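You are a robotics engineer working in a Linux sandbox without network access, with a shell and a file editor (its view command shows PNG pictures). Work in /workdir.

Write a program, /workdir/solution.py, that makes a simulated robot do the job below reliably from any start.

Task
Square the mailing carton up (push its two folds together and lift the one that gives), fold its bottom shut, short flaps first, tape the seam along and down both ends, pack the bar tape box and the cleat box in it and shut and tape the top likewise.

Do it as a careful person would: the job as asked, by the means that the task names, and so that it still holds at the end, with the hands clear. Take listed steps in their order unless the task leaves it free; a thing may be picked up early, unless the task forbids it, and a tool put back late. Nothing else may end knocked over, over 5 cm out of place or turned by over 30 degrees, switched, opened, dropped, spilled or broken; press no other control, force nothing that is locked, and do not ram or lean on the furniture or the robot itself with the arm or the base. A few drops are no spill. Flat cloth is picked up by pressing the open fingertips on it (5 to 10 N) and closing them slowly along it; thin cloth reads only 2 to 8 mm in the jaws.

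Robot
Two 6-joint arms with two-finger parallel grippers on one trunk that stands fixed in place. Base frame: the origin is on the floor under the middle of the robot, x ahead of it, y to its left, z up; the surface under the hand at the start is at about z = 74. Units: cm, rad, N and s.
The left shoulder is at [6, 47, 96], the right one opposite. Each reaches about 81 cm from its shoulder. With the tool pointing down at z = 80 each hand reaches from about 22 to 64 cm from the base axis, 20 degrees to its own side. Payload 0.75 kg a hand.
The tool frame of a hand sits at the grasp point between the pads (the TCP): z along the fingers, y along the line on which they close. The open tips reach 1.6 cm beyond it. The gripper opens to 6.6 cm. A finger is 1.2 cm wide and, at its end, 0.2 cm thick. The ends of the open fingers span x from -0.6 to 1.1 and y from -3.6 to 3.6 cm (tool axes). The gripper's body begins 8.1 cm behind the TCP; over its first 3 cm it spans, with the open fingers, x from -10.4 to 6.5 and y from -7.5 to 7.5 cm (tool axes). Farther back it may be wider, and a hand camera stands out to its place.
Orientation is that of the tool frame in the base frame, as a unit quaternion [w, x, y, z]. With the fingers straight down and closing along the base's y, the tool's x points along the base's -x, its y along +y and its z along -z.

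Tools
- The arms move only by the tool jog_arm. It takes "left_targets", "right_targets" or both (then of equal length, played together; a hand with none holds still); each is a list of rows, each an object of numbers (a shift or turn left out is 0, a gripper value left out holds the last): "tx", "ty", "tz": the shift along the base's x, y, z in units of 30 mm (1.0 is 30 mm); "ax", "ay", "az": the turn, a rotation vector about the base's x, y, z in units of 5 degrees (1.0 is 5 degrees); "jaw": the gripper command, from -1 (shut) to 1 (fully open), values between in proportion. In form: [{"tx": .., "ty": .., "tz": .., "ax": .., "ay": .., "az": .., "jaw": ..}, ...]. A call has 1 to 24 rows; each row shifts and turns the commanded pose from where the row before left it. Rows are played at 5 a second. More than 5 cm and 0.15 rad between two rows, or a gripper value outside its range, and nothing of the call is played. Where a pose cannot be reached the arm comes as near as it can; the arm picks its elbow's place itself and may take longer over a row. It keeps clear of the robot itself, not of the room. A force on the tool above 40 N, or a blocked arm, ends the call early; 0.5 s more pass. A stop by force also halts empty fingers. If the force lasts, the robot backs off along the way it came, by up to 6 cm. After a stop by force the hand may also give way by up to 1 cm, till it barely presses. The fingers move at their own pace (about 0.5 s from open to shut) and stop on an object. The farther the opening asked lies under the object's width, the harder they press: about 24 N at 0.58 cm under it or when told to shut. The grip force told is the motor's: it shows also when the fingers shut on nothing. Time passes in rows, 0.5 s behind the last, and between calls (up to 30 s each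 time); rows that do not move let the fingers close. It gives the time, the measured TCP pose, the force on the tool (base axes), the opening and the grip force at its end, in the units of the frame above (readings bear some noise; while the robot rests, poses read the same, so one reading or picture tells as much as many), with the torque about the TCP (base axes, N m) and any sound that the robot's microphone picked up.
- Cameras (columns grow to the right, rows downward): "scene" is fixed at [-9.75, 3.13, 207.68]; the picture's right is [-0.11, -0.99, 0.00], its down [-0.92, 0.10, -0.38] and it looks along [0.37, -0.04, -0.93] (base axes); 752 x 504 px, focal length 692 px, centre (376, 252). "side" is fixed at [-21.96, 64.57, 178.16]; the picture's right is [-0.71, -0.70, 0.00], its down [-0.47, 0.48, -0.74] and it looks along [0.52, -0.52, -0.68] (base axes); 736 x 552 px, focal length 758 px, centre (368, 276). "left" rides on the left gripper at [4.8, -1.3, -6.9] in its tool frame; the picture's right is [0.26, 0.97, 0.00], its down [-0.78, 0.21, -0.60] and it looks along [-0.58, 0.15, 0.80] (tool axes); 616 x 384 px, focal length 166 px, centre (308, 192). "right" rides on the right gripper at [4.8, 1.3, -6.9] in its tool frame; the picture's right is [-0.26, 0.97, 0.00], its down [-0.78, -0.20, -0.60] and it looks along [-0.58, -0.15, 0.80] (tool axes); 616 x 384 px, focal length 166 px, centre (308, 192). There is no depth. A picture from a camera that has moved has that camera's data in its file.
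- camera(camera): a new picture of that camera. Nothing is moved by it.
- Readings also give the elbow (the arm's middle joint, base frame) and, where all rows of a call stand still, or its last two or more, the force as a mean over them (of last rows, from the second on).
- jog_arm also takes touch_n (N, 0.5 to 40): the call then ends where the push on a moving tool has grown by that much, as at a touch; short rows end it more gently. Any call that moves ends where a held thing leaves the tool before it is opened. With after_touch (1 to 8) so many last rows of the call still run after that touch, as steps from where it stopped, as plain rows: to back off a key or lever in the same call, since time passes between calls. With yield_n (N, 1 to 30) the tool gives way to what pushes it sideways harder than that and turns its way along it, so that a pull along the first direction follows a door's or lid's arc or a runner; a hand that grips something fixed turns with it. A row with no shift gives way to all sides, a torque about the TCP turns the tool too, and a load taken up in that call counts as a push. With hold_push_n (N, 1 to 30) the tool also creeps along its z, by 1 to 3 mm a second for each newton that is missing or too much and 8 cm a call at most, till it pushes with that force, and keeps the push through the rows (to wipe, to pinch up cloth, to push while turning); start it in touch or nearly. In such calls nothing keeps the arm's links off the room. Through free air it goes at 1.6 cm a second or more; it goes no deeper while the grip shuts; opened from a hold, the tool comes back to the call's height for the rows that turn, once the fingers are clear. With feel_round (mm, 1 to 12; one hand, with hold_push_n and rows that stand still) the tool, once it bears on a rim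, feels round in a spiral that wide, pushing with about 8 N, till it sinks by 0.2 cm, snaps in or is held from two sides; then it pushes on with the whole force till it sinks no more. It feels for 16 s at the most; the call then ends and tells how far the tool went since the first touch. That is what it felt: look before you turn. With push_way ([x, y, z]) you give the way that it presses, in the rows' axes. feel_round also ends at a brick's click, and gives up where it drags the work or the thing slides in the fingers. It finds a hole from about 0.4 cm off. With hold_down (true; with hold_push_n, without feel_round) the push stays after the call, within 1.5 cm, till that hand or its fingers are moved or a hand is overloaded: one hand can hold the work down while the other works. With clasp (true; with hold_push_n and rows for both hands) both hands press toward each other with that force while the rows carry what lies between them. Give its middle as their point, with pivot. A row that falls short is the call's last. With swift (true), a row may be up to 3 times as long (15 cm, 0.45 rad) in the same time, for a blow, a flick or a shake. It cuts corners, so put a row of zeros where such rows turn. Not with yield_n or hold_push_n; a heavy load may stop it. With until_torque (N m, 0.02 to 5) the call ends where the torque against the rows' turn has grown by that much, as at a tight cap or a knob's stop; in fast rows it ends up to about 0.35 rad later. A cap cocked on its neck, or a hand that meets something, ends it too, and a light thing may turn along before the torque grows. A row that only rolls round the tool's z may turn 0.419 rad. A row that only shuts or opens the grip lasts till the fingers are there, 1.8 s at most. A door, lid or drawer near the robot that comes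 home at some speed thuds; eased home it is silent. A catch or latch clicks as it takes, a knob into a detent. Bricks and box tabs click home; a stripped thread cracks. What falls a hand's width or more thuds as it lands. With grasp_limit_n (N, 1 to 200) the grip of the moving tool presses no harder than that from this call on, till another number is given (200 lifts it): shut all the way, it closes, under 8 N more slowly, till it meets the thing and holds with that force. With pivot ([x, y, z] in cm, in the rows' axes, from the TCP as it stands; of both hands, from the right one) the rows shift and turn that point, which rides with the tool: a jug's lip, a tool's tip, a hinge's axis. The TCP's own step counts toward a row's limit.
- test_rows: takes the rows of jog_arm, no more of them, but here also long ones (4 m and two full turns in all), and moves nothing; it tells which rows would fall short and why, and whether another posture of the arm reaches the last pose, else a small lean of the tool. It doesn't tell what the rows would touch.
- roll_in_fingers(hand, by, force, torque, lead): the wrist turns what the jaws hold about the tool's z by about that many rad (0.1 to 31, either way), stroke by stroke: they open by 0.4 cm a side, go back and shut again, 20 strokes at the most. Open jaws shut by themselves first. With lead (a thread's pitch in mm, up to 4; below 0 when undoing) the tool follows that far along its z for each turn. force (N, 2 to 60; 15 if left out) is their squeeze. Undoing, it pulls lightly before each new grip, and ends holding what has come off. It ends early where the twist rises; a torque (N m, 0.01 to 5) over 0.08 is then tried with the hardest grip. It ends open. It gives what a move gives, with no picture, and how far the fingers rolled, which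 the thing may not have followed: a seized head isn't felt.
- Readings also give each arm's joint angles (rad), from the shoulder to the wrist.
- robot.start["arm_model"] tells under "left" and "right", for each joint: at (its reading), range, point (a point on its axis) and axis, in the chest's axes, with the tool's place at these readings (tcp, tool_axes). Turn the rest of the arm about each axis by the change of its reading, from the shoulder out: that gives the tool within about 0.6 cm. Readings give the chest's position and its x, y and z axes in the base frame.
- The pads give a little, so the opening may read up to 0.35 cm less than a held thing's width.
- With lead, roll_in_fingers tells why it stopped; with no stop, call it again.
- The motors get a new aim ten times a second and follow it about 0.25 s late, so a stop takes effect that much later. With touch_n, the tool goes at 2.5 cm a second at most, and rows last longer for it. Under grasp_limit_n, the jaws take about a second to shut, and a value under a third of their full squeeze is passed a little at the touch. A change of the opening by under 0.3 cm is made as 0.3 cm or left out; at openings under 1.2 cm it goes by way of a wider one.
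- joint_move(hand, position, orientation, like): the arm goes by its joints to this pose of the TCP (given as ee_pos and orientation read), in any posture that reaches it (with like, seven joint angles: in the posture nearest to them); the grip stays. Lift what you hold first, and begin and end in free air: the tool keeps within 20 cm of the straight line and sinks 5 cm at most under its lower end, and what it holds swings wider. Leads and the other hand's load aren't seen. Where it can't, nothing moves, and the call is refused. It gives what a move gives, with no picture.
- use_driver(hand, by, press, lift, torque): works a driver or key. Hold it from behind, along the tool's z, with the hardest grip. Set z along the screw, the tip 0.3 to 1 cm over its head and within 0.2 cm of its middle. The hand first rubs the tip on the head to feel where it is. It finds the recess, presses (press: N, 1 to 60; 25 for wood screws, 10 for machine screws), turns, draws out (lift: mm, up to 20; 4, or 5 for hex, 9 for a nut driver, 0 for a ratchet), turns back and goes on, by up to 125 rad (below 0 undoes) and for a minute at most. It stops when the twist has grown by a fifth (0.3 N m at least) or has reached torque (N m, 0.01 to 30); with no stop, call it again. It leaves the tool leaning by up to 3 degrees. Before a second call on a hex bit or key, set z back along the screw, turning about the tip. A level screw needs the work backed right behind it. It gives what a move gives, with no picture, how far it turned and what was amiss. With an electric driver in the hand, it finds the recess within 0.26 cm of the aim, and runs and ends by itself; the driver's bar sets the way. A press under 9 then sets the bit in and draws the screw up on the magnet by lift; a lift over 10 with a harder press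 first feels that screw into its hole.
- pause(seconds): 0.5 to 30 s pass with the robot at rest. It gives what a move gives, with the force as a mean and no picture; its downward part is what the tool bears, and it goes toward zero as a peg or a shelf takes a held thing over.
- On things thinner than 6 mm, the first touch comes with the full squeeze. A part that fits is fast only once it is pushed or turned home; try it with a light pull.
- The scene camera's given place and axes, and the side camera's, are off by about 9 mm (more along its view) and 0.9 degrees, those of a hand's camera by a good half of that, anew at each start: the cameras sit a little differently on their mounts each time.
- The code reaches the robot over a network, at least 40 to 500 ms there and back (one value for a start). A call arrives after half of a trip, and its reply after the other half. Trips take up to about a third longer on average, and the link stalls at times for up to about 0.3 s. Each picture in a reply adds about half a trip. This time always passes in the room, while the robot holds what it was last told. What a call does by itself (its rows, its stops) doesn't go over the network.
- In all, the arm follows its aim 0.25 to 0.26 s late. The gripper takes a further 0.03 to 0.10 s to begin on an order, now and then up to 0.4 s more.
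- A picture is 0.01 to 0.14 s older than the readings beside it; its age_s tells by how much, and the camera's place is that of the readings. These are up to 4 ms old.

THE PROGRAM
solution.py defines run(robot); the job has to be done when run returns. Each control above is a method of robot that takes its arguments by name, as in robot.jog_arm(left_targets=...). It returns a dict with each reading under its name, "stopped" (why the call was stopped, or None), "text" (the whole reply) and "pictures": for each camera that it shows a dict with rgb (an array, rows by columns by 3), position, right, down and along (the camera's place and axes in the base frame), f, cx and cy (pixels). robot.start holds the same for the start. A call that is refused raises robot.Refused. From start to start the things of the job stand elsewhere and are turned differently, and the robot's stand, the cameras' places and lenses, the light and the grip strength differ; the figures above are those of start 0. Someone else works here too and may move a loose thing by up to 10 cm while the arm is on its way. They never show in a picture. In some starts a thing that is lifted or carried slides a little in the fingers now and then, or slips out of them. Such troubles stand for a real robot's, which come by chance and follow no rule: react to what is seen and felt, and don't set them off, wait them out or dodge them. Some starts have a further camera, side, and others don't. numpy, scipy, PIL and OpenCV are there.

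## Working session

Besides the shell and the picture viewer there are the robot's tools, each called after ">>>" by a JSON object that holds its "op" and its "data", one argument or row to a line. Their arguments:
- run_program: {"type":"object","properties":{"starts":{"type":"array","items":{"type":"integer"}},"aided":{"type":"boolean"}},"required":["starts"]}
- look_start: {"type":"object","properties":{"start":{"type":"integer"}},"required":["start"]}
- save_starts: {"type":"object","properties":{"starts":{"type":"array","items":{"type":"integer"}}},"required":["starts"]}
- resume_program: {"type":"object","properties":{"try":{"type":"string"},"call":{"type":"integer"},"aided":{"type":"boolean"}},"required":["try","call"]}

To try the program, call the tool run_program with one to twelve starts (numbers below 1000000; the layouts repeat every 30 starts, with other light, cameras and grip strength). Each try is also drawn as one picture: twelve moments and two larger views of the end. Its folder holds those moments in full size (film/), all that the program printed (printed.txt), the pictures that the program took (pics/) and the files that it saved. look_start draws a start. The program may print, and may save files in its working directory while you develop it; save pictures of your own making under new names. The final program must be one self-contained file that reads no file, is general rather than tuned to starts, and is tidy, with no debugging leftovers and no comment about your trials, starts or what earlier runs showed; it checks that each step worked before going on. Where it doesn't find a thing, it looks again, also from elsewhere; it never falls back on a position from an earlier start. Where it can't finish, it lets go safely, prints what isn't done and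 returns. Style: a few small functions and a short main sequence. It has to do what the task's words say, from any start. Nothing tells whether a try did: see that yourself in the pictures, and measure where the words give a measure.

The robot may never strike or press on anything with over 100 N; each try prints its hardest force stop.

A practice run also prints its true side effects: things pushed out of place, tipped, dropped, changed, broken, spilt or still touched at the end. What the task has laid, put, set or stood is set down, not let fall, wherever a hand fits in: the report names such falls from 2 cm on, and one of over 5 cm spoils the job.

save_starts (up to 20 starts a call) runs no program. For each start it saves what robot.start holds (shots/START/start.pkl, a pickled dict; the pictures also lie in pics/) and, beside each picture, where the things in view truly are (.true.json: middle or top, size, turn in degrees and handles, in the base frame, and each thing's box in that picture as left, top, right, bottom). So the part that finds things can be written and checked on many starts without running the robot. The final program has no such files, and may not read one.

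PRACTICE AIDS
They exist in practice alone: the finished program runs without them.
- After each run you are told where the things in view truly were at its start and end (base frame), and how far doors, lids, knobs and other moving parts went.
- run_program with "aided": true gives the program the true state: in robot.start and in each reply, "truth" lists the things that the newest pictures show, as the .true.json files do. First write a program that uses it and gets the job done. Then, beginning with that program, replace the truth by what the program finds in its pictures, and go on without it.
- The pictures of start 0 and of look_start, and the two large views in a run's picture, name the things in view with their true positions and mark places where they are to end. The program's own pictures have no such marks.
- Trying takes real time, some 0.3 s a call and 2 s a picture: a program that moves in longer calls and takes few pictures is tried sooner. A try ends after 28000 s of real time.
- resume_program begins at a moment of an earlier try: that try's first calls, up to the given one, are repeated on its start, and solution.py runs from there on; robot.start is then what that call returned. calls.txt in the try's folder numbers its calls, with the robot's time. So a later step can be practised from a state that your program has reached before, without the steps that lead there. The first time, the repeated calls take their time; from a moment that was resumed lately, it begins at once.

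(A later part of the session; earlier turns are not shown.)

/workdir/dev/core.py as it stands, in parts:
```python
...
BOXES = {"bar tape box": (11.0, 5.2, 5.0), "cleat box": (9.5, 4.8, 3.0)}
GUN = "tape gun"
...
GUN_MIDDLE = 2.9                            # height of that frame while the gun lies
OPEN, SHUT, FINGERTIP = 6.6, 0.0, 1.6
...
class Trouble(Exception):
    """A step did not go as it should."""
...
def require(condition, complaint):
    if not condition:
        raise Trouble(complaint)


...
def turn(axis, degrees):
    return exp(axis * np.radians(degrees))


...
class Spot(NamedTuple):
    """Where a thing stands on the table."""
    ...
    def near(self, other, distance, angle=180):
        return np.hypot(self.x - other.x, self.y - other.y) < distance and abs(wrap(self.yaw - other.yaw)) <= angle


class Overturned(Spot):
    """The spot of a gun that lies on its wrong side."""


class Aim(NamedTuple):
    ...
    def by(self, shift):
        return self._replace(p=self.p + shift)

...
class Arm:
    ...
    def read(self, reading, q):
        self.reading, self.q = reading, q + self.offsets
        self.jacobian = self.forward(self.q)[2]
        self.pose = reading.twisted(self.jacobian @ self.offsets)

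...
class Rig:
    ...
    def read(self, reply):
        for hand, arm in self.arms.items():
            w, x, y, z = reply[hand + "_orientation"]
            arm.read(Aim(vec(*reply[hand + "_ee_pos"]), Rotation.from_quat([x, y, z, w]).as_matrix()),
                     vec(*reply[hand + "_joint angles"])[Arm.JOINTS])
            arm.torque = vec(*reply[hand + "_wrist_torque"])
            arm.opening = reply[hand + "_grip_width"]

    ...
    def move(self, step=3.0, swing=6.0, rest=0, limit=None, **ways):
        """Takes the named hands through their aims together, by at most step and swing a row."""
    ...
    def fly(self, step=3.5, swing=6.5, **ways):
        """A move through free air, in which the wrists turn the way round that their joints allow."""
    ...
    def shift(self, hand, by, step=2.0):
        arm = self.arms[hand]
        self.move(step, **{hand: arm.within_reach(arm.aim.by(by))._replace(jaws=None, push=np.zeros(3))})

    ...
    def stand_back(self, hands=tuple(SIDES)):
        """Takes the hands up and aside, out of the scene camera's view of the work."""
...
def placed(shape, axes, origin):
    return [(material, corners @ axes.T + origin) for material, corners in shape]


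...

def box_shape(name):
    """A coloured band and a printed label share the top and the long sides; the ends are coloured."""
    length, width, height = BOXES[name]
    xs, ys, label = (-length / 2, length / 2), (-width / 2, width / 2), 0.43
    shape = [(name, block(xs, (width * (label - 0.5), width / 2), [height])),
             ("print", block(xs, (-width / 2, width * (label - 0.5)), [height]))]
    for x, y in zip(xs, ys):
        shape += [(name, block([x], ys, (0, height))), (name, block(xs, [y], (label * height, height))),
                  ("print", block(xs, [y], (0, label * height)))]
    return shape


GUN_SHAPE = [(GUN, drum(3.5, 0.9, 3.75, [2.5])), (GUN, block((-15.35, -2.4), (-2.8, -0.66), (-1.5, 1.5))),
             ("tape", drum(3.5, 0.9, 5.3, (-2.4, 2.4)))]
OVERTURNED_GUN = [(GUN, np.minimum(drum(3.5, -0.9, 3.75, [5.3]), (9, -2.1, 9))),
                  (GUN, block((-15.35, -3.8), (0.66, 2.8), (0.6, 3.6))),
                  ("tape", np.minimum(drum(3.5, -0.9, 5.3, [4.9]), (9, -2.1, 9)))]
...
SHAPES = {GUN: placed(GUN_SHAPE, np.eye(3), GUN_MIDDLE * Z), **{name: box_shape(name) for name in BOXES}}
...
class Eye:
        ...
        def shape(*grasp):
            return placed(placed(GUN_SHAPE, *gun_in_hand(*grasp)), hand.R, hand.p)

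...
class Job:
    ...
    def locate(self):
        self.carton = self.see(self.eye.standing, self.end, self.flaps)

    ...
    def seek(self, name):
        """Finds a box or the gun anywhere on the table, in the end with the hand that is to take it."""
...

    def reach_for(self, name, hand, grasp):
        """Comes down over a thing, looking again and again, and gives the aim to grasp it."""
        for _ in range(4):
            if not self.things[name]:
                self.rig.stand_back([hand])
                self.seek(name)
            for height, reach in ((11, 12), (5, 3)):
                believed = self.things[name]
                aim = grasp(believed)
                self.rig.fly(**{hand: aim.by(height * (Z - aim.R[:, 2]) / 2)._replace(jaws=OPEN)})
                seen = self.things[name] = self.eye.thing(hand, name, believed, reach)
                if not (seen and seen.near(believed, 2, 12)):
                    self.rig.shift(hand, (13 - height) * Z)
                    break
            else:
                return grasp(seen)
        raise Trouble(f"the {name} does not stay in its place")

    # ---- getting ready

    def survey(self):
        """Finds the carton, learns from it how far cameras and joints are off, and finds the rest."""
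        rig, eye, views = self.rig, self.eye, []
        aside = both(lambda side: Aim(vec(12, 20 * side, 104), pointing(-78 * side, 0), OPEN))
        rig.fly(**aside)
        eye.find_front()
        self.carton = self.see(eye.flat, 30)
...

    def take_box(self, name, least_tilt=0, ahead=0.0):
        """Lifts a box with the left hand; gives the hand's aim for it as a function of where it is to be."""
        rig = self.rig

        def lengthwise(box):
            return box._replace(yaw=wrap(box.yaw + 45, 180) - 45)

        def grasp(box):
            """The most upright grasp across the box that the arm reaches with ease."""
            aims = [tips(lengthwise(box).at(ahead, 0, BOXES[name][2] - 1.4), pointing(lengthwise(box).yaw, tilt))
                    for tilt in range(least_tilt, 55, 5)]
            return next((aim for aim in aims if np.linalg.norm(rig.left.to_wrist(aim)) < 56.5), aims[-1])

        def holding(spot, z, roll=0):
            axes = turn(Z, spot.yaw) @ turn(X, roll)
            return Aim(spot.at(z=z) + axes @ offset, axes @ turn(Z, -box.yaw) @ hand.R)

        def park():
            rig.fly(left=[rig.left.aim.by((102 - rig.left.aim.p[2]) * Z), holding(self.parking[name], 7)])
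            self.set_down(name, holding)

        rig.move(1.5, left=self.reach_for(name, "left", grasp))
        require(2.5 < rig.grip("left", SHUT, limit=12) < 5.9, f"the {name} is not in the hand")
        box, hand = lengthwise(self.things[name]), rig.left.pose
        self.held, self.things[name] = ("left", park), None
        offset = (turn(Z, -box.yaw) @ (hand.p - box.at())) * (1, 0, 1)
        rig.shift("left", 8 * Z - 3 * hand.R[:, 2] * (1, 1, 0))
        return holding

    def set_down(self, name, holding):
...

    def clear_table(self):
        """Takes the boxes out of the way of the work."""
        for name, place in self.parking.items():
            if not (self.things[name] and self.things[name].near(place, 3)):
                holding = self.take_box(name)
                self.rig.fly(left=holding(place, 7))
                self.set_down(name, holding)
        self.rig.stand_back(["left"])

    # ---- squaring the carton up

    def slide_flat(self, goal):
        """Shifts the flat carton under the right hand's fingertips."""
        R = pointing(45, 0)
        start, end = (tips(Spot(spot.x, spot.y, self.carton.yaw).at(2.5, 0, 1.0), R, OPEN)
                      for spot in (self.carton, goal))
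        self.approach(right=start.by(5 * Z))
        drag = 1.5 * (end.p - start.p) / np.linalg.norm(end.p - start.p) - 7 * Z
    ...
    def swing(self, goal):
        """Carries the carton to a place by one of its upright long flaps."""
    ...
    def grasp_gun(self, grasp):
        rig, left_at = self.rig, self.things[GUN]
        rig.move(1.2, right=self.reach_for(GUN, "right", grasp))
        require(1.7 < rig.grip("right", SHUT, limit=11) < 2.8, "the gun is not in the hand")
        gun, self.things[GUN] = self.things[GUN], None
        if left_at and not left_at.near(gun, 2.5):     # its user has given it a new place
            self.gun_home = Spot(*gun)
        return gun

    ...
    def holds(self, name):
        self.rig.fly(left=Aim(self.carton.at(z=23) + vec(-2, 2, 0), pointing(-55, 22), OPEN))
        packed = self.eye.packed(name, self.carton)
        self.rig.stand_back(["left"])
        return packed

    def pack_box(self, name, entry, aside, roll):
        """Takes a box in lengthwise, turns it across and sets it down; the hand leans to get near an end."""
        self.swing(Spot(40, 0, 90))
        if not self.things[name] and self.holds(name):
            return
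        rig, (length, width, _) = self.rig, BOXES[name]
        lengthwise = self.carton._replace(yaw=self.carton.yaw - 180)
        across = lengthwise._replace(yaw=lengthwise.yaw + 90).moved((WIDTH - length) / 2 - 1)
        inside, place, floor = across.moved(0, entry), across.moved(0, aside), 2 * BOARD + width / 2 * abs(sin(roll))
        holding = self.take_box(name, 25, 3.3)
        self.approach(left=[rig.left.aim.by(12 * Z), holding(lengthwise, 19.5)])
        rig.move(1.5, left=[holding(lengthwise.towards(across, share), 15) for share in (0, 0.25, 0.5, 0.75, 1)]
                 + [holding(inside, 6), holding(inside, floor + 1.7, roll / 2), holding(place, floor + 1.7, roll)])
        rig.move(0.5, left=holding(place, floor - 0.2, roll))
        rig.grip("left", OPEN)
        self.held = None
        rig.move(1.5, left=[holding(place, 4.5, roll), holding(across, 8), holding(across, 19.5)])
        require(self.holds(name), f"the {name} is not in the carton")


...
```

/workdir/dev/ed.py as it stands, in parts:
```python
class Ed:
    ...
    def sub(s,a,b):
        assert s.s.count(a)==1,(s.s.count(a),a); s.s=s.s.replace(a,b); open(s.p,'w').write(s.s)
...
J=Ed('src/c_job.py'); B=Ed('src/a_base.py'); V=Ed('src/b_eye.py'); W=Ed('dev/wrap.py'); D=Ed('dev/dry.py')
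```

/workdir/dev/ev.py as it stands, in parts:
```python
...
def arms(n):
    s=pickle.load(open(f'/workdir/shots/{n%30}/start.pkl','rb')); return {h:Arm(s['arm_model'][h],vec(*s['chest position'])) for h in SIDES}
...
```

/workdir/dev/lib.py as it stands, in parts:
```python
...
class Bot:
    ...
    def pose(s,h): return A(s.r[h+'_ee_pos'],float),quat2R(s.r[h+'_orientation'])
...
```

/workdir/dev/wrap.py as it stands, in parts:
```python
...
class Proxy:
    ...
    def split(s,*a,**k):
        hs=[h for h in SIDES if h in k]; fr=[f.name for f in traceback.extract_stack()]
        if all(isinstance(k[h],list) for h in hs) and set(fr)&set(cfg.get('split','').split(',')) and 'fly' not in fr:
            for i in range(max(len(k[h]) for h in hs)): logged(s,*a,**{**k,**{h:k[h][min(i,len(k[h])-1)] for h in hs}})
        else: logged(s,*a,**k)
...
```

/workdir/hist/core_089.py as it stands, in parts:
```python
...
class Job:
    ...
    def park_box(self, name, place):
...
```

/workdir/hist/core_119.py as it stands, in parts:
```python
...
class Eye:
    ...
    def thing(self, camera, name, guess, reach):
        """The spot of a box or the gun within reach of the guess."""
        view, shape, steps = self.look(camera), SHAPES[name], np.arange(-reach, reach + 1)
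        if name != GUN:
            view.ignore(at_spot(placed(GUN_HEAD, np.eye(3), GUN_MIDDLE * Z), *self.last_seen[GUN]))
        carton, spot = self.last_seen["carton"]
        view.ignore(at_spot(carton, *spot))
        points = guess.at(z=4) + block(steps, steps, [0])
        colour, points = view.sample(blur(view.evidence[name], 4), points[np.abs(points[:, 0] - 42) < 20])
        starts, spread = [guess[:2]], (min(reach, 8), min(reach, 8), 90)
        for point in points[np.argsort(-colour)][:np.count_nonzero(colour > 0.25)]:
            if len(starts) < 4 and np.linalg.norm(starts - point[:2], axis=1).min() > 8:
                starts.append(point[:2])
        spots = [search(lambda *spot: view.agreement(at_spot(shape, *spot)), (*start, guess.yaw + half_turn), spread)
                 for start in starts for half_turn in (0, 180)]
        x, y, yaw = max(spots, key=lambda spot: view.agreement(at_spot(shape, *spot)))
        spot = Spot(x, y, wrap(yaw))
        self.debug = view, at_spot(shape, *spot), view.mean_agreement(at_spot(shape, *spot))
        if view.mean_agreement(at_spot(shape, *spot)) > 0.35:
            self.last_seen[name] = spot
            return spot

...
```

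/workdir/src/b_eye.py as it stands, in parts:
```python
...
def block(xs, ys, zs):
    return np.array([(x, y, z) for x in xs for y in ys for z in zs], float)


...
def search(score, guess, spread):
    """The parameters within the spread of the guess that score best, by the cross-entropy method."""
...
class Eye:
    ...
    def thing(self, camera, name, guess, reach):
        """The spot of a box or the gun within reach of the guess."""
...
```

```bash
cd /workdir && cp hist/final_131.py solution.py && cat dev/wrap.py && cat dev/ed.py && cat dev/sum && ls runs/133_start3006/pics
```

```text
"development wrapper: logging, checkpoints, comparison with the truth"
import sys,pickle,traceback,os,cv2,numpy as np,core,time
from core import *
np.set_printoptions(precision=2,suppress=True,linewidth=220,floatmode='maxprec')
A=np.array
NAMES='survey clear square stand short1 tape1 gun1 over cleat bar short2 tape2 gun2'.split()
class Proxy:
    def __init__(s,rb): s.rb=rb; s.start=rb.start; s.Refused=rb.Refused; s.n=0; s.truth={}; s.last=rb.start; s.note(rb.start); s.fresh=set(); s.tag='x'
    def note(s,r):
        s.fresh=set()
        for t in r.get('truth') or []: s.truth[t['name']]=t; s.fresh.add(t['name'])
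    def call(s,f,**k):
        r=getattr(s.rb,f)(**k); s.n+=1; s.note(r)
        if f!='camera': s.last=r
        else:
            d=dict(r['pictures'][k['camera']]); name='%03d_%s_%s'%(s.n,s.tag,k['camera']); cv2.imwrite(name+'.png',d.pop('rgb')[...,::-1]); j=s.job
            pickle.dump(dict(cam=d,name=k['camera'],truth={k:s.truth[k] for k in s.fresh},all=dict(s.truth),errors=j.eye.errors,eye=dict(front=j.eye.front),seen=dict(j.eye.last_seen),args=getattr(s,'args',()),carton=j.carton,end=j.end,flaps=j.flaps,
                readings={h:(a.reading.p,a.reading.R,a.q-a.offsets) for h,a in j.rig.arms.items()}),open(name+'.pk','wb'))
        for k in r:
            if 'out of reach' in k: print('  SHORT',s.n,k[:5],r[k][:90])
        if r.get('stopped'): print('  STOP',s.n,r['stopped'][:100])
        if r.get('sound'): print('  SOUND',s.n,r['sound'])
        return r
    def jog_arm(s,**k): return s.call('jog_arm',**k)
    def pause(s,**k): return s.call('pause',**k)
    def camera(s,**k): return s.call('camera',**k)
    def T(s,n): return s.truth.get(n) or s.truth.get('mailing carton '+n) or s.truth.get('red '+n)
def flaps(P,e): return ','.join('%.0f'%P.T(f'{w} {e} flap')['now'] if f'mailing carton {w} {e} flap' in P.fresh else '?' for w in('left','right','front','back'))
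def wall(P): return next((abs(k-P.T(w+' wall')['now']) for w,k in(('left',0),('right',0),('back',180)) if f'mailing carton {w} wall' in P.fresh),-1)
def state(P):
    c=P.T('mailing carton'); return f"box {c['centre']} yaw {c['yaw']:.0f} tilt {c['tilt']} wall {wall(P)} b:{flaps(P,'bottom')} t:{flaps(P,'top')}" if c else ''
def gun_frame(P,R):
    g=P.T('red tape gun'); c=A(g['centre']); d=c-g['handles'][0]; d/=np.linalg.norm(d); n=np.cross(d,-R[:,1]); n/=np.linalg.norm(n); e=np.cross(n,d); a=np.arctan2(1.73,9.37)
    G=np.column_stack([d*np.cos(a)-e*np.sin(a),d*np.sin(a)+e*np.cos(a),n]); return c+G@ROLLER,G
def spot(P,n): t=P.T(n); return Spot(*t['centre'][:2],t['yaw'])
def stands(P,yaw):
    c=(A(P.T('mailing carton')['centre'])+P.T('back wall')['centre'])/2 if {'mailing carton','mailing carton back wall'}<=P.fresh else P.T('inside')['top']
    return Spot(c[0],c[1],yaw+wrap(P.T('inside')['yaw']-yaw,180))
def f1(v): return '('+','.join('%.1f'%x for x in v)+')'
def f2(v): return ','.join('%.2f'%x for x in np.ravel(v))
def cmp(v,t,p=360): return f1(v)+' e'+f1((v[0]-t[0],v[1]-t[1],wrap(v[2]-t[2],p))) if v else 'NONE true'+f1(t)
def report(P,job,m,a,v):
    d=getattr(job.eye,'debug',None)
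    if m=='thing': return a[0][0]+' '+a[1][:3]+' q%.2f '%d[2]+(cmp(v,spot(P,a[1])) if P.T(a[1]) else f1(v) if v else 'NONE')+' OVER'*isinstance(v,Overturned)
    if m=='flat': return 'q%.2f '%d[2]+cmp(v,spot(P,'mailing carton').moved(7))
    if m=='lying': return 'q%.2f '%d[2]+cmp(v and v[0],spot(P,'mailing carton'))+' a%.0f/%.0f'%(d[3][3],wall(P))
    if m in('standing','under_gun'): return 'q%.2f '%d[2]+cmp(v,stands(P,job.carton.yaw))+' w%.0f '%wall(P)+flaps(P,job.end)
    if m=='held_gun':
        h=job.rig.right.pose; t='q%.2f '%d[2]+f1(d[3])
        return t+(' e'+f1(h.p+h.R@(v[1]+v[0]@ROLLER)-gun_frame(P,h.R)[0]) if 'red tape gun' in P.fresh else '')
    if m=='unmoved': return f'{v} {f2(d[2:4])} {f1(d[4])}'
    if m=='calibrate': return f2(d[0])+' flat'+f1(d[1])+' '+' '.join(f1(np.degrees(job.eye.errors[h][6:])) for h in SIDES)
    if m=='packed': return f'{v} {f2(d[0])} {d[1]} '+' '.join(f"{P.T(n)['centre']} {P.T(n)['tilt']}" for n in BOXES if n in P.fresh)
    if m=='find_front': return job.eye.front
    return f'{v} {f2(d)}'
def spy(P,job,m):
    real=getattr(Eye,m)
    def f(s,*a):
        P.tag,P.args=m,(a if m!='calibrate' else ()); v=None
        try: v=real(s,*a); return v
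        finally:
            P.tag='x'
            try: print('  ',P.n,m,report(P,job,m,a,v))
            except Exception as e: print('  ',P.n,m,v,repr(e)[:40])
    setattr(Eye,m,f)
def run(robot,cfg):
    sys.stdout=open('log.txt','w',buffering=1); P=Proxy(robot); job=P.job=Job(P); t0=time.time()
    if 'from' in cfg:
        ck=pickle.load(open(cfg['from'],'rb')); P.n=ck['n']; P.truth=ck['truth']; job.__dict__.update(ck['job']); job.eye.__dict__.update(ck['eye'])
        if 'call' in cfg: P.n=int(cfg['call']); job.rig.set_offsets({h:job.eye.errors[h][6:] for h in SIDES}); [a.reset() for a in job.rig.arms.values()]
        else:
            for h,a in job.rig.arms.items(): a.__dict__.update(ck['arms'][h])
        cfg['step']=cfg.get('at',cfg['step'])
    for m in 'thing flat lying standing under_gun held_gun unmoved calibrate packed find_front covered taped'.split(): spy(P,job,m)
    watch=cfg.get('watch','').split(','); move=Rig.move; cur=['x']
    def logged(s,*a,**k):
        try: move(s,*a,**k)
        finally:
            fr=[f for f in traceback.extract_stack() if f.filename.endswith('core.py') and f.name not in('fly','shift','grip','move','stand_back','roll','run','<lambda>','touch','approach')]
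            w=cur[0] in watch or any(f.name in watch for f in fr); r=P.last; t=''
            for h in SIDES:
                if h in k:
                    m=s.arms[h]; t+=f" {h[0].upper()} {np.round(m.pose.p,1)} d{np.round(m.pose.p-m.aim.p,1)} F{np.round(r[h+'_force'])} T{m.torque} w{m.opening}"
            line=f"#{P.n} {fr[-1].name if fr else ''}:{fr[-1].lineno if fr else ''}{t}"; open('moves.txt','a').write(line+'\n')
            if w and not any(f.name in('fly','stand_back') for f in traceback.extract_stack()):
                P.tag='w'; P.camera(camera=cfg.get('cam','scene')); print(line)
                if job.held and job.held[0]=='right' and 'right' in k and 'red tape gun' in P.fresh:
                    p,G=gun_frame(P,s.right.pose.R); c=stands(P,job.carton.yaw); C=turn(Z,c.yaw+180); x=C.T@G[:,0]; t=s.right.pose.R.T@G[:,0]
                    print('      roller',np.round(C.T@(p-c.at(z=RIM[job.end]+.25)),1),'u %.0f lean %.0f beta %.0f'%(180-np.degrees(np.arctan2(x[0],-x[2])),np.degrees(np.arcsin(x[1])),np.degrees(np.arctan2(t[0],t[2]))),f1(c))
                else: print('     ',state(P),*([(P.T(n)['centre'],P.T(n)['yaw'],P.T(n)['tilt']) for n in BOXES if n in P.fresh] if cur[0] in('cleat','bar','short2') else []))
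    def split(s,*a,**k):
        hs=[h for h in SIDES if h in k]; fr=[f.name for f in traceback.extract_stack()]
        if all(isinstance(k[h],list) for h in hs) and set(fr)&set(cfg.get('split','').split(',')) and 'fly' not in fr:
            for i in range(max(len(k[h]) for h in hs)): logged(s,*a,**{**k,**{h:k[h][min(i,len(k[h])-1)] for h in hs}})
        else: logged(s,*a,**k)
    Rig.move=split
    go='from' not in cfg
    def traced(step):
        def f():
            try: step()
            except Trouble as e:
                print('  TROUBLE',P.n,[(f.name,f.lineno) for f in traceback.extract_tb(e.__traceback__)[1:] if f.filename.endswith('core.py')][:4]); P.tag='trouble'; P.camera(camera='scene'); raise
        return f
    try:
        if "x" in cfg: exec(cfg["x"],globals(),dict(job=job,P=P,rig=job.rig))
        for name,(_,step) in zip(NAMES,steps(job)):
            go=go or name==cfg['step']
            if not go: continue
            cur[0]=name
            pickle.dump(dict(n=P.n,truth=P.truth,job={k:v for k,v in job.__dict__.items() if k not in('rig','eye')},eye={k:v for k,v in job.eye.__dict__.items() if k not in('robot','arms','debug')},arms={h:dict(a.__dict__) for h,a in job.rig.arms.items()}),open(f'ck_{name}.pkl','wb')); open(f'ck_{name}.n','w').write(str(P.n))
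            if name==cfg.get('to'): break
            print('==',name,P.n,'t',P.last.get('time_s'),'real %.0f'%(time.time()-t0))
            if not attempt(job,name,traced(step),int(cfg.get('tries',2))): print('GIVE UP'); break
    except Exception: traceback.print_exc(file=sys.stdout)
    print('end',P.n,'real %.0f'%(time.time()-t0))
class Ed:
    def __init__(s,p): s.p='/workdir/'+p; s.s=open(s.p).read()
    def sub(s,a,b):
        assert s.s.count(a)==1,(s.s.count(a),a); s.s=s.s.replace(a,b); open(s.p,'w').write(s.s)
    def block(s,a,b,new):
        assert s.s.count(a)==1,(s.s.count(a),a); i=s.s.index(a); j=s.s.index(b,i+1) if b else len(s.s); s.s=s.s[:i]+new+s.s[j:]; open(s.p,'w').write(s.s)
J=Ed('src/c_job.py'); B=Ed('src/a_base.py'); V=Ed('src/b_eye.py'); W=Ed('dev/wrap.py'); D=Ed('dev/dry.py')
#!/usr/bin/env python3
"compact log: sum [-a] RUN...; without -a only the lines that deserve a look"
import sys,re,glob
for a in [a for a in sys.argv[1:] if a[0]!='-']:
  for f in sorted(glob.glob(f'/workdir/runs/{a}*/log.txt')):
    print('#####',f.split('/')[-2]); out=''
    for l in open(f):
        l=l.rstrip(); w=l.split(); keep='-a' in sys.argv
        if l.startswith('=='): out+=f'\n{w[1]}@{w[2]}:'; continue
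        if len(w)>1 and w[0].isdigit():
            e=re.search(r' e\(([^)]*)\)',l); q=re.search(r' q(-?[\d.]+)',l); m=w[1]
            if e: e=[float(x) for x in e.group(1).split(',')]; keep|=max(abs(e[0]),abs(e[1]))>0.95 or abs(e[2])>(4 if m!='held_gun' else 1)
            if q: keep|=float(q.group(1))<(0.35 if m=='thing' else 0.42)
            keep|='NONE' in l or 'False' in l and m!='covered' or m in('calibrate','lying')
            if m=='lying' and 'NONE' not in l: l=' '.join([w[0],'ly',w[2],w[3],w[5]]+[w[4]]*(max(map(abs,e[:2]))>.95))
            if m=='calibrate': l=' '.join(['cal',w[2]])
            if not keep:
                if m=='taped': out+=' tp'+min(w[3].split(','),key=float)
                elif m=='covered': out+=' cov'+w[3]
                elif m=='seam_shut': v=[float(x) for x in w[3].split(',')]; out+=' seam%.2f'%(max(v)-min(v))
                elif m=='flat': out+=' fl'+w[3]
                elif m=='standing': t=' '.join(w[5:7]); out+='' if out.endswith(t) else ' '+t
                elif m=='held_gun': out+=' b'+w[3].split(',')[-1][:-3]
                continue
        out+=' | '+l.strip()[:150]
    print(re.sub(r' \| STOP \d+ stopped in row [1-5] \([a-z]* hand\): the held thing left the tool; the commanded pose is now the measured ?o? w',' w',out.strip()).replace('; the commanded pose is now the measured',''))
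316_left.json
316_left.png
317_scene.json
317_scene.png
```

```bash
cd /workdir && python3 - <<'EOF'
import glob,re,numpy as np
res={}
for f in sorted(glob.glob('runs/12[2-5]*/moves.txt')):
    L=open(f).read().splitlines()
    for a,b in zip(L,L[1:]):
        fa,fb=a.split()[1].split(':')[0],b.split()[1].split(':')[0]
        if fa=='reach_for' and fb in('take_box','grasp_gun'):
            d=[float(x) for x in re.search(r' d\[([^\]]*)\]',b).group(1).split()]
            res.setdefault(fb,[]).append(d)
for k,v in res.items():
    v=np.array(v); print(k,len(v)); print(' z',np.sort(v[:,2]).round(1)); print(' xy',np.sort(np.hypot(v[:,0],v[:,1])).round(1))
EOF
grep -n "debug" src/b_eye.py | head -20; ls runs | tail -45 | tr '\n' ' '
```

```text
grasp_gun 27
 z [-0.1 -0.1 -0.1 -0.   0.   0.  -0.  -0.  -0.   0.  -0.  -0.   0.   0.
 -0.  -0.  -0.   0.1  0.1  0.1  0.1  0.1  0.1  0.1  0.1  0.1  0.1]
 xy [0.  0.  0.  0.  0.1 0.1 0.1 0.1 0.1 0.1 0.1 0.1 0.1 0.1 0.1 0.1 0.2 0.2
 0.2 0.2 0.2 0.2 0.3 0.3 0.3 0.3 0.4]
take_box 49
 z [-0.4 -0.2 -0.2 -0.2 -0.2 -0.1 -0.1 -0.1 -0.1 -0.1 -0.1 -0.1 -0.1 -0.1
 -0.1 -0.1 -0.  -0.  -0.  -0.  -0.  -0.  -0.  -0.  -0.  -0.  -0.  -0.
 -0.  -0.  -0.  -0.  -0.  -0.  -0.  -0.  -0.   0.1  0.1  0.1  0.1  0.1
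  0.1  0.1  0.1  0.1  0.1  0.2  0.6]
 xy [0.  0.  0.  0.  0.  0.  0.1 0.1 0.1 0.1 0.1 0.1 0.1 0.1 0.1 0.1 0.1 0.1
 0.1 0.1 0.1 0.1 0.1 0.1 0.1 0.1 0.1 0.2 0.2 0.2 0.2 0.2 0.2 0.2 0.2 0.2
 0.2 0.2 0.2 0.2 0.2 0.2 0.2 0.2 0.2 0.2 0.2 0.4 0.4]
270:        self.debug = np.round(shares, 2), (values * scatter)[-3:]
297:        self.debug = view, at_spot(shapes[type(spot)], *spot), view.mean_agreement(at_spot(shapes[type(spot)], *spot)), type(spot)
310:        self.debug = view, shape(*grasp), view.mean_agreement(shape(*grasp)), grasp
327:        self.debug = views[0], carton(*values), max(view.support(carton(*values)) for view in views), values
340:            self.debug += (slits,)
366:        self.debug = view, at_spot(shape, *best), there, here, np.subtract(best, spot)
374:        self.debug = lights
387:        self.debug = gains
395:        self.debug = np.percentile(red, (2, 5, 10, 50, 90, 95, 98)), len(red)
123_start24 123_start25 124_start23 125_start11 125_start26 125_start27 125_start28 125_start29 125_start8 126_start1029 126_start1030 126_start1061 126_start1092 126_start1123 126_start1154 126_start1185 126_start1216 127_start1092 127_start1185 128_start1185 129_start1185 130_start1185 131_start2009 131_start2010 131_start2022 131_start2023 131_start2024 131_start2025 131_start2026 131_start2028 131_start2030 131_start2031 131_start2032 131_start2039 132_start3001 132_start3002 132_start3003 132_start3004 132_start3005 132_start3006 132_start3007 132_start3008 132_start3009 132_start3010 133_start3006 
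```

View /workdir/runs/133_start3006/pics/316_left.png

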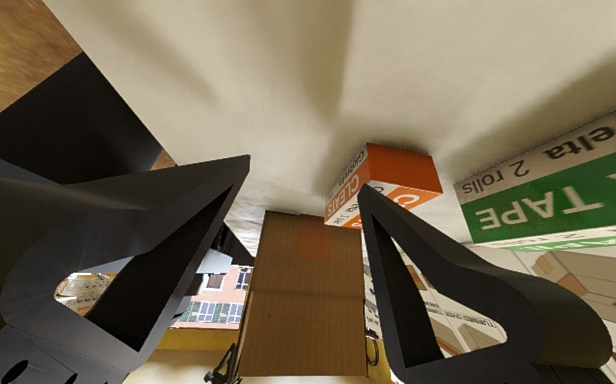

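```bash
cd /workdir && PYTHONPATH=dev python3 - <<'EOF'
from ed import *
J.block('    def reach_for(self, name, hand, grasp):','    # ---- getting ready','''    def reach_for(self, name, hand, grasp):
        """Comes down over a thing, looking again and again, till it lies between the open fingers."""
        rig, arm = self.rig, self.rig.arms[hand]
        for _ in range(4):
            if not self.things[name]:
                rig.stand_back([hand])
                self.seek(name)
            for height, reach in ((11, 12), (5, 3), (0, 3)):
                believed = self.things[name]
                aim = grasp(believed)._replace(jaws=OPEN)
                if height:
                    rig.fly(**{hand: aim.by(height * (Z - aim.R[:, 2]) / 2)})
                else:
                    rig.move(1.2, **{hand: aim})
                seen = self.things[name] = self.eye.thing(hand, name, believed, reach)
                if arm.pose.p[2] - arm.aim.p[2] > 0.7 or not (seen and seen.near(believed, 2, 12)):
                    rig.shift(hand, (13 - height) * Z)
                    break
            else:
                self.things[name] = believed
                return
        raise Trouble(f"the {name} does not stay in its place")

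''')
J.sub('''        rig.move(1.5, left=self.reach_for(name, "left", grasp))
''','''        self.reach_for(name, "left", grasp)
''')
J.sub('''        rig.move(1.2, right=self.reach_for(GUN, "right", grasp))
''','''        self.reach_for(GUN, "right", grasp)
''')
J.sub('''            """The most upright grasp across the box that the arm reaches with ease."""
''','''            """The most upright grasp across the box that the arm reaches with ease."""
            require(not self.beside_carton(box), f"the {name} lies too near the carton")
''')
J.sub('''    def take_box(self, name, least_tilt=0, ahead=0.0):''','''    def beside_carton(self, box):
        """Whether the standing carton leaves the hand no room at the box."""
        return bool(self.end) and box.near(self.carton, 22)

    def take_box(self, name, least_tilt=0, ahead=0.0):''')
J.block('    def clear_table(self):','    # ---- squaring the carton up','''    def park_box(self, name):
        holding = self.take_box(name)
        self.rig.fly(left=holding(self.parking[name], 7))
        self.set_down(name, holding)

    def clear_table(self):
        """Takes the boxes out of the way of the work."""
        for name, place in self.parking.items():
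            if not (self.things[name] and self.things[name].near(place, 3)):
                self.park_box(name)
        self.rig.stand_back(["left"])

''')
J.sub('''        self.swing(Spot(40, 0, 90))
        if not self.things[name] and self.holds(name):
            return
''','''        if not self.things[name]:
            self.locate()
            if self.holds(name):
                return
            self.seek(name)
            self.rig.stand_back(["left"])
        self.make_room(name)
''')
J.sub('''    def pack_box(self, name, entry, aside, roll):''','''    def make_room(self, name):
        """Brings the carton to the packing place, after parking a box that has come to lie near there."""
        place, box = Spot(40, 0, 90), self.things[name]
        if box.near(place, 24):
            self.swing(place._replace(y=np.clip(box.y - 28, -28, -8)))
            self.park_box(name)
            self.rig.stand_back(["left"])
        self.swing(place)

    def pack_box(self, name, entry, aside, roll):''')
B.sub('"""The spot of a gun that lies on its wrong side."""','"""The spot of a thing that lies upside down."""')
EOF
grep -n "OVERTURNED_GUN\|SHAPES" src/*.py; sed -n '/    def thing/,/def held_gun/p' src/b_eye.py
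```

```text
src/b_eye.py:35:OVERTURNED_GUN = [(GUN, np.minimum(drum(3.5, -0.9, 3.75, [5.3]), (9, -2.1, 9))),
src/b_eye.py:39:SHAPES = {GUN: placed(GUN_SHAPE, np.eye(3), GUN_MIDDLE * Z), **{name: box_shape(name) for name in BOXES}}
src/b_eye.py:281:        view, shapes, steps = self.look(camera), {Spot: SHAPES[name]}, np.arange(-reach, reach + 1)
src/b_eye.py:283:            shapes[Overturned] = OVERTURNED_GUN
src/c_job.py:41:        self.things = dict.fromkeys(SHAPES)
    def thing(self, camera, name, guess, reach):
        """The spot of a box or the gun within reach of the guess."""
        view, shapes, steps = self.look(camera), {Spot: SHAPES[name]}, np.arange(-reach, reach + 1)
        if name == GUN:
            shapes[Overturned] = OVERTURNED_GUN
        else:
            view.ignore(at_spot(placed(GUN_HEAD, np.eye(3), GUN_MIDDLE * Z), *self.last_seen[GUN]))
        carton, spot = self.last_seen["carton"]
        view.ignore(at_spot(carton, *spot))
        points = guess.at(z=4) + block(steps, steps, [0])
        colour, points = view.sample(blur(view.evidence[name], 4), points[np.abs(points[:, 0] - 42) < 20])
        starts, spread = [guess[:2]], (min(reach, 8), min(reach, 8), 90)
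        for point in points[np.argsort(-colour)][:np.count_nonzero(colour > 0.25)]:
            if len(starts) < 4 and np.linalg.norm(starts - point[:2], axis=1).min() > 8:
                starts.append(point[:2])
        spots = [kind(*search(lambda *spot: view.agreement(at_spot(shape, *spot)), (*start, guess.yaw + yaw), spread))
                 for kind, shape in shapes.items() for start in starts for yaw in (0, 180)]
        spot = max(spots, key=lambda spot: view.agreement(at_spot(shapes[type(spot)], *spot)))
        self.debug = view, at_spot(shapes[type(spot)], *spot), view.mean_agreement(at_spot(shapes[type(spot)], *spot)), type(spot)
        if view.mean_agreement(at_spot(shapes[type(spot)], *spot)) > 0.35:
            self.last_seen[name] = spot._replace(yaw=wrap(spot.yaw))
            return self.last_seen[name]

    def held_gun(self):
```

```bash
cd /workdir && python3 dev/rp.py '12[35]*/*_thing_' > /tmp/before.txt; PYTHONPATH=dev python3 - <<'EOF'
from ed import *
J.sub('if box.near(place, 24):','if box.near(place, 25):')
V.sub('''SHAPES = {GUN: placed(GUN_SHAPE, np.eye(3), GUN_MIDDLE * Z), **{name: box_shape(name) for name in BOXES}}
''','''SHAPES = {GUN: {Spot: placed(GUN_SHAPE, np.eye(3), GUN_MIDDLE * Z), Overturned: OVERTURNED_GUN},
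          **{name: box_shapes(name) for name in BOXES}}
''')
V.sub('''{Spot: SHAPES[name]}, np.arange(-reach, reach + 1)
        if name == GUN:
            shapes[Overturned] = OVERTURNED_GUN
        else:
''','''SHAPES[name], np.arange(-reach, reach + 1)
        if name != GUN:
''')
V.sub('def box_shape(name):','def box_shapes(name):')
V.sub('''share the top and the long sides; the ends are coloured."""''','''share the top and the long sides; the rest is coloured."""''')
V.sub('''                  ("print", block(xs, [y], (0, label * height)))]
    return shape
''','''                  ("print", block(xs, [y], (0, label * height)))]
    overturned = [(name, block(xs, ys, [height]))] + placed(shape[2:], turn(X, 180), height * Z)
    return {Spot: shape, Overturned: overturned}
''')
EOF
python3 dev/rp.py '12[35]*/*_thing_' > /tmp/after.txt; python3 - <<'EOF'
import re,numpy as np
for f in('/tmp/before.txt','/tmp/after.txt'):
    L=[l for l in open(f) if ' tap ' not in l]
    e=np.array([[float(x) for x in re.search(r' e\(([^)]*)\)',l).group(1).split(',')] for l in L if ' e(' in l])
    print(f,len(L),'none',sum('NONE' in l for l in L),'over',sum('OVER' in l for l in L),'p90',np.percentile(np.hypot(e[:,0],e[:,1]),[50,90,99]),'t',np.mean([float(l.split()[-1][:-1]) for l in L]))
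print(''.join(l for l in open('/tmp/after.txt') if 'OVER' in l or 'NONE' in l))
print(''.join(l for l in open('/tmp/before.txt') if 'OVER' in l or 'NONE' in l))
EOF
```

```text
Still running in the background as job /tmp/bash_jobs.1000/42856e7fd40c (pid 8973).
```

```bash
cd /workdir; nproc; wc -l /tmp/before.txt /tmp/after.txt; cat /tmp/bash_jobs.1000/42856e7fd40c/stdout /tmp/bash_jobs.1000/42856e7fd40c/stderr; tail -3 /tmp/after.txt; ls runs/12[35]*/*_thing_*.png | wc -l
```

```text
2
  252 /tmp/before.txt
  115 /tmp/after.txt
  367 total
123/347_thing_right r tap q0.95 (49.5,-51.7,19.9) e(-0.4,-0.3,-0.1) 3.7s
123/349_thing_right r tap q0.95 (49.5,-51.7,20.2) e(-0.4,-0.3,0.2) 2.5s
123/407_thing_right r tap q0.95 (49.4,-51.8,19.7) e(-0.4,-0.3,-0.3)252
```

```bash
cat /tmp/bash_jobs.1000/42856e7fd40c/stdout /tmp/bash_jobs.1000/42856e7fd40c/stderr
```

```text
/tmp/before.txt 157 none 3 over 0 p90 [0.4472136  0.79283124 1.54488119] t 2.1898089171974524
/tmp/after.txt 157 none 3 over 1 p90 [0.4472136  0.76157731 1.31988504] t 3.756050955414013
123/051_thing_left l bar q0.33 NONE true(53.9,6.3,-90.0) 2.9s
123/288_thing_left l bar q0.51 (48.8,24.7,-78.5) e(1.3,0.6,11.5) OVER 3.5s
123/062_thing_left l bar q0.02 NONE true(52.3,4.9,-89.0) 2.2s
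123/327_thing_left l bar q0.10 NONE true(58.3,32.7,-90.0) 3.6s

123/051_thing_left l bar q0.33 NONE true(53.9,6.3,-90.0) 1.7s
123/062_thing_left l bar q0.05 NONE true(52.3,4.9,-89.0) 1.8s
123/327_thing_left l bar q0.10 NONE true(58.3,32.7,-90.0) 2.1s
```

```bash
cd /workdir && dev/prep tries=4 && cat solution.py
```

```text
import sys; sys.path.insert(0,'/workdir/dev')
import wrap
def run(robot): wrap.run(robot,{'tries': '4'})
```

>>> {"op": "run_program", "data": {
  "starts": [3006,1123,1216],
  "aided": true
}}

```text
start 3006: the program ran to its end; ended at 1008 s after 431 calls; force stops 0; side effects: none; picture: runs/134_start3006/film.png
truly, at the start (base frame, cm): mailing carton middle [45.0, -13.0, 74.2], turned -90.0 degrees; bar tape box middle [52.0, 12.0, 76.5], turned -90.0 degrees; mailing carton inside top [40.5, -13.0, 81.3], turned -90.0 degrees; cleat box middle [38.5, 6.8, 75.5], turned 5.0 degrees; mailing carton back bottom flap middle [36.4, -27.0, 75.1], turned to 0.0 degrees (shut 90.0, open 0.0); mailing carton back wall middle [45.0, -27.0, 75.1], turned to 178.0 degrees (shut 90.0, open 0.0); mailing carton front bottom flap middle [36.4, -13.0, 74.2], turned to 0.0 degrees (shut 90.0, open 0.0); mailing carton left bottom flap middle [36.8, -10.0, 74.8], turned to 0.0 degrees (shut 90.0, open 0.0); mailing carton back top flap middle [53.6, -27.0, 75.1], turned to 0.0 degrees (shut 90.0, open 0.0); mailing carton left wall middle [45.0, -10.0, 74.8], turned to 2.0 degrees (shut 90.0, open 0.0); mailing carton front top flap middle [53.6, -13.0, 74.2], turned to 0.0 degrees (shut 90.0, open 0.0); mailing carton left top flap middle [53.2, -10.0, 74.8], turned to 0.0 degrees (shut 90.0, open 0.0); red tape gun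 middle [46.0, -53.0, 76.9], turned 10.0 degrees
truly, at the end (base frame, cm): mailing carton middle [33.3, -0.6, 79.2], turned 89.0 degrees; bar tape box middle [51.4, 28.1, 76.5], turned -95.0 degrees; mailing carton inside top [40.5, -0.8, 74.8], turned 89.0 degrees; cleat box middle [42.2, -4.9, 76.5], turned -1.0 degrees; red tape gun middle [46.1, -53.3, 76.9], turned 10.0 degrees; mailing carton left top flap middle [40.3, -10.8, 87.5], turned to 0.0 degrees (shut 90.0, open 0.0); mailing carton right top flap middle [40.7, 9.5, 87.5], turned to -0.0 degrees (shut 90.0, open 0.0); mailing carton left wall middle [40.3, -10.8, 79.2], turned to 89.0 degrees (shut 90.0, open 0.0); mailing carton right wall middle [40.7, 9.5, 79.2], turned to 89.0 degrees (shut 90.0, open 0.0); mailing carton front top flap middle [33.3, -0.6, 87.9], turned to -0.3 degrees (shut 90.0, open 0.0); mailing carton left bottom flap middle [40.3, -7.3, 74.7], turned to 92.4 degrees (shut 90.0, open 0.0)
truly, parts that move: mailing carton back bottom flap turns from 90 (shut) to 0 (open) degrees: 0 at the start, -1.5 to 90.7 on the way, 90.6 at the end; mailing carton back wall turns from 90 (shut) to 0 (open) degrees: 178 at the start, 45 to 178 on the way, 91 at the end; mailing carton front bottom flap turns from 90 (shut) to 0 (open) degrees: 0 at the start, -1.8 to 90.9 on the way, 90.5 at the end; mailing carton left bottom flap turns from 90 (shut) to 0 (open) degrees: 0 at the start, 0 to 153.4 on the way, 92.4 at the end; mailing carton back top flap turns from 90 (shut) to 0 (open) degrees: 0 at the start, -1.7 to 3.1 on the way, 0.9 at the end; mailing carton left wall turns from 90 (shut) to 0 (open) degrees: 2 at the start, 2 to 135 on the way, 89 at the end; mailing carton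 front top flap turns from 90 (shut) to 0 (open) degrees: 0 at the start, -1.6 to 6 on the way, -0.3 at the end; mailing carton left top flap turns from 90 (shut) to 0 (open) degrees: 0 at the start, 0 to 0 on the way, 0 at the end

start 1123: the program ran to its end; ended at 1214 s after 501 calls; force stops 0; side effects: none; picture: runs/134_start1123/film.png
truly, at the start (base frame, cm): mailing carton middle [51.6, -18.6, 74.2], turned -109.0 degrees; bar tape box middle [57.0, 7.0, 76.5], turned -90.0 degrees; mailing carton inside top [47.3, -17.2, 81.3], turned -109.0 degrees; cleat box middle [42.8, 5.5, 75.5], turned 169.0 degrees; mailing carton back bottom flap middle [38.9, -29.1, 75.1], turned to 0.0 degrees (shut 90.0, open 0.0); mailing carton back wall middle [47.1, -31.9, 75.1], turned to 178.0 degrees (shut 90.0, open 0.0); mailing carton back top flap middle [55.3, -34.7, 75.1], turned to 0.0 degrees (shut 90.0, open 0.0); mailing carton front bottom flap middle [43.4, -15.9, 74.2], turned to 0.0 degrees (shut 90.0, open 0.0); mailing carton left bottom flap middle [44.7, -13.2, 74.8], turned to 0.0 degrees (shut 90.0, open 0.0); mailing carton left wall middle [52.5, -15.8, 74.8], turned to 2.0 degrees (shut 90.0, open 0.0); mailing carton front top flap middle [59.7, -21.4, 74.2], turned to 0.0 degrees (shut 90.0, open 0.0); mailing carton left top flap middle [60.3, -18.4, 74.8], turned to 0.0 degrees (shut 90.0, open 0.0); red tape gun middle [52.4, -57.2, 76.9], turned 11.0 degrees
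truly, at the end (base frame, cm): mailing carton middle [38.2, -25.4, 79.2], turned 175.0 degrees; bar tape box middle [37.8, -17.5, 77.0], turned 84.0 degrees; mailing carton inside top [38.9, -18.3, 74.8], turned 175.0 degrees; cleat box middle [43.3, -16.5, 76.2], turned -94.0 degrees; mailing carton front top flap middle [38.5, -21.8, 84.3], turned to 90.3 degrees (shut 90.0, open 0.0); mailing carton right top flap middle [32.0, -17.5, 83.8], turned to 92.1 degrees (shut 90.0, open 0.0); mailing carton left top flap middle [45.2, -19.0, 83.9], turned to 90.9 degrees (shut 90.0, open 0.0); mailing carton right wall middle [28.5, -17.3, 79.2], turned to 87.8 degrees (shut 90.0, open 0.0); mailing carton back top flap middle [38.7, -14.6, 84.3], turned to 90.4 degrees (shut 90.0, open 0.0); mailing carton front bottom flap middle [38.5, -21.8, 74.2], turned to 90.0 degrees (shut 90.0, open 0.0); mailing carton right bottom flap middle [32.0, -17.5, 74.5], turned to 89.7 degrees (shut 90.0, open 0.0); mailing carton left wall middle [48.8, -19.2, 79.2], turned to 87.8 degrees (shut 90.0, open 0.0); mailing carton back wall middle [39.0, -11.1, 79.2], turned to 92.2 degrees (shut 90.0, open 0.0); mailing carton left bottom flap middle [45.2, -19.0, 74.5], turned to 89.7 degrees (shut 90.0, open 0.0); mailing carton back bottom flap middle [38.7, -14.6, 74.2], turned to 90.0 degrees (shut 90.0, open 0.0); red tape gun middle [52.3, -57.1, 76.9], turned 10.0 degrees
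truly, parts that move: mailing carton back bottom flap turns from 90 (shut) to 0 (open) degrees: 0 at the start, -1.8 to 90.4 on the way, 90 at the end; mailing carton back wall turns from 90 (shut) to 0 (open) degrees: 178 at the start, 45 to 178 on the way, 92.2 at the end; mailing carton back top flap turns from 90 (shut) to 0 (open) degrees: 0 at the start, -1.9 to 90.4 on the way, 90.4 at the end; mailing carton front bottom flap turns from 90 (shut) to 0 (open) degrees: 0 at the start, -1.8 to 90.6 on the way, 90 at the end; mailing carton left bottom flap turns from 90 (shut) to 0 (open) degrees: 0 at the start, 0 to 155.5 on the way, 89.7 at the end; mailing carton left wall turns from 90 (shut) to 0 (open) degrees: 2 at the start, 2 to 135 on the way, 87.8 at the end; mailing carton front top flap turns from 90 (shut) to 0 (open) degrees: 0 at the start, -6.9 to 90.6 on the way, 90.3 at the end; mailing carton left top flap turns from 90 (shut) to 0 (open) degrees: 0 at the start, 0 to 149.9 on the way, 90.9 at the end

start 1216: the program ran to its end; ended at 962 s after 418 calls; force stops 0; side effects: none; picture: runs/134_start1216/film.png
truly, at the start (base frame, cm): mailing carton middle [47.3, -24.6, 74.2], turned -95.0 degrees; bar tape box middle [57.0, 2.0, 76.5], turned -90.0 degrees; mailing carton inside top [42.8, -24.2, 81.3], turned -95.0 degrees; cleat box middle [46.7, 7.7, 75.5], turned 110.0 degrees; mailing carton left bottom flap middle [39.3, -20.9, 74.8], turned to 0.0 degrees (shut 90.0, open 0.0); mailing carton front bottom flap middle [38.7, -23.9, 74.2], turned to 0.0 degrees (shut 90.0, open 0.0); mailing carton back bottom flap middle [37.5, -37.8, 75.1], turned to 0.0 degrees (shut 90.0, open 0.0); mailing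 carton left wall middle [47.5, -21.6, 74.8], turned to 2.0 degrees (shut 90.0, open 0.0); mailing carton back wall middle [46.1, -38.5, 75.1], turned to 178.0 degrees (shut 90.0, open 0.0); mailing carton left top flap middle [55.7, -22.3, 74.8], turned to 0.0 degrees (shut 90.0, open 0.0); mailing carton front top flap middle [55.9, -25.3, 74.2], turned to 0.0 degrees (shut 90.0, open 0.0); mailing carton back top flap middle [54.7, -39.2, 75.1], turned to 0.0 degrees (shut 90.0, open 0.0)
truly, at the end (base frame, cm): mailing carton middle [38.4, -24.7, 79.2], turned 174.0 degrees; bar tape box middle [38.0, -17.2, 77.0], turned 85.0 degrees; mailing carton inside top [39.1, -17.6, 74.8], turned 174.0 degrees; cleat box middle [43.3, -16.3, 76.2], turned -94.0 degrees; mailing carton front top flap middle [38.7, -21.2, 84.3], turned to 90.3 degrees (shut 90.0, open 0.0); mailing carton right top flap middle [32.2, -16.7, 83.8], turned to 91.4 degrees (shut 90.0, open 0.0); mailing carton left top flap middle [45.4, -18.4, 83.9], turned to 90.5 degrees (shut 90.0, open 0.0); mailing carton back top flap middle [38.9, -13.9, 84.3], turned to 90.4 degrees (shut 90.0, open 0.0); mailing carton right wall middle [28.7, -16.5, 79.2], turned to 87.5 degrees (shut 90.0, open 0.0); mailing carton front bottom flap middle [38.7, -21.2, 74.2], turned to 90.0 degrees (shut 90.0, open 0.0); mailing carton right bottom flap middle [32.2, -16.7, 74.5], turned to 89.7 degrees (shut 90.0, open 0.0); mailing carton left wall middle [48.9, -18.6, 79.2], turned to 87.5 degrees (shut 90.0, open 0.0); mailing carton left bottom flap middle [45.4, -18.4, 74.5], turned to 89.7 degrees (shut 90.0, open 0.0); mailing carton back wall middle [39.3, -10.4, 79.2], turned to 92.5 degrees (shut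 90.0, open 0.0); red tape gun middle [50.0, -60.2, 76.9], turned 11.0 degrees; mailing carton back bottom flap middle [38.9, -13.9, 74.2], turned to 90.0 degrees (shut 90.0, open 0.0)
truly, parts that move: mailing carton left bottom flap turns from 90 (shut) to 0 (open) degrees: 0 at the start, 0 to 153.2 on the way, 89.7 at the end; mailing carton front bottom flap turns from 90 (shut) to 0 (open) degrees: 0 at the start, -3.2 to 90.5 on the way, 90 at the end; mailing carton back bottom flap turns from 90 (shut) to 0 (open) degrees: 0 at the start, -1.7 to 90.4 on the way, 90 at the end; mailing carton left wall turns from 90 (shut) to 0 (open) degrees: 2 at the start, 2 to 135 on the way, 87.5 at the end; mailing carton back wall turns from 90 (shut) to 0 (open) degrees: 178 at the start, 45 to 178 on the way, 92.5 at the end; mailing carton left top flap turns from 90 (shut) to 0 (open) degrees: 0 at the start, 0 to 149.7 on the way, 90.5 at the end; mailing carton front top flap turns from 90 (shut) to 0 (open) degrees: 0 at the start, -6.7 to 90.5 on the way, 90.3 at the end; mailing carton back top flap turns from 90 (shut) to 0 (open) degrees: 0 at the start, -1.7 to 90.4 on the way, 90.4 at the end
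```

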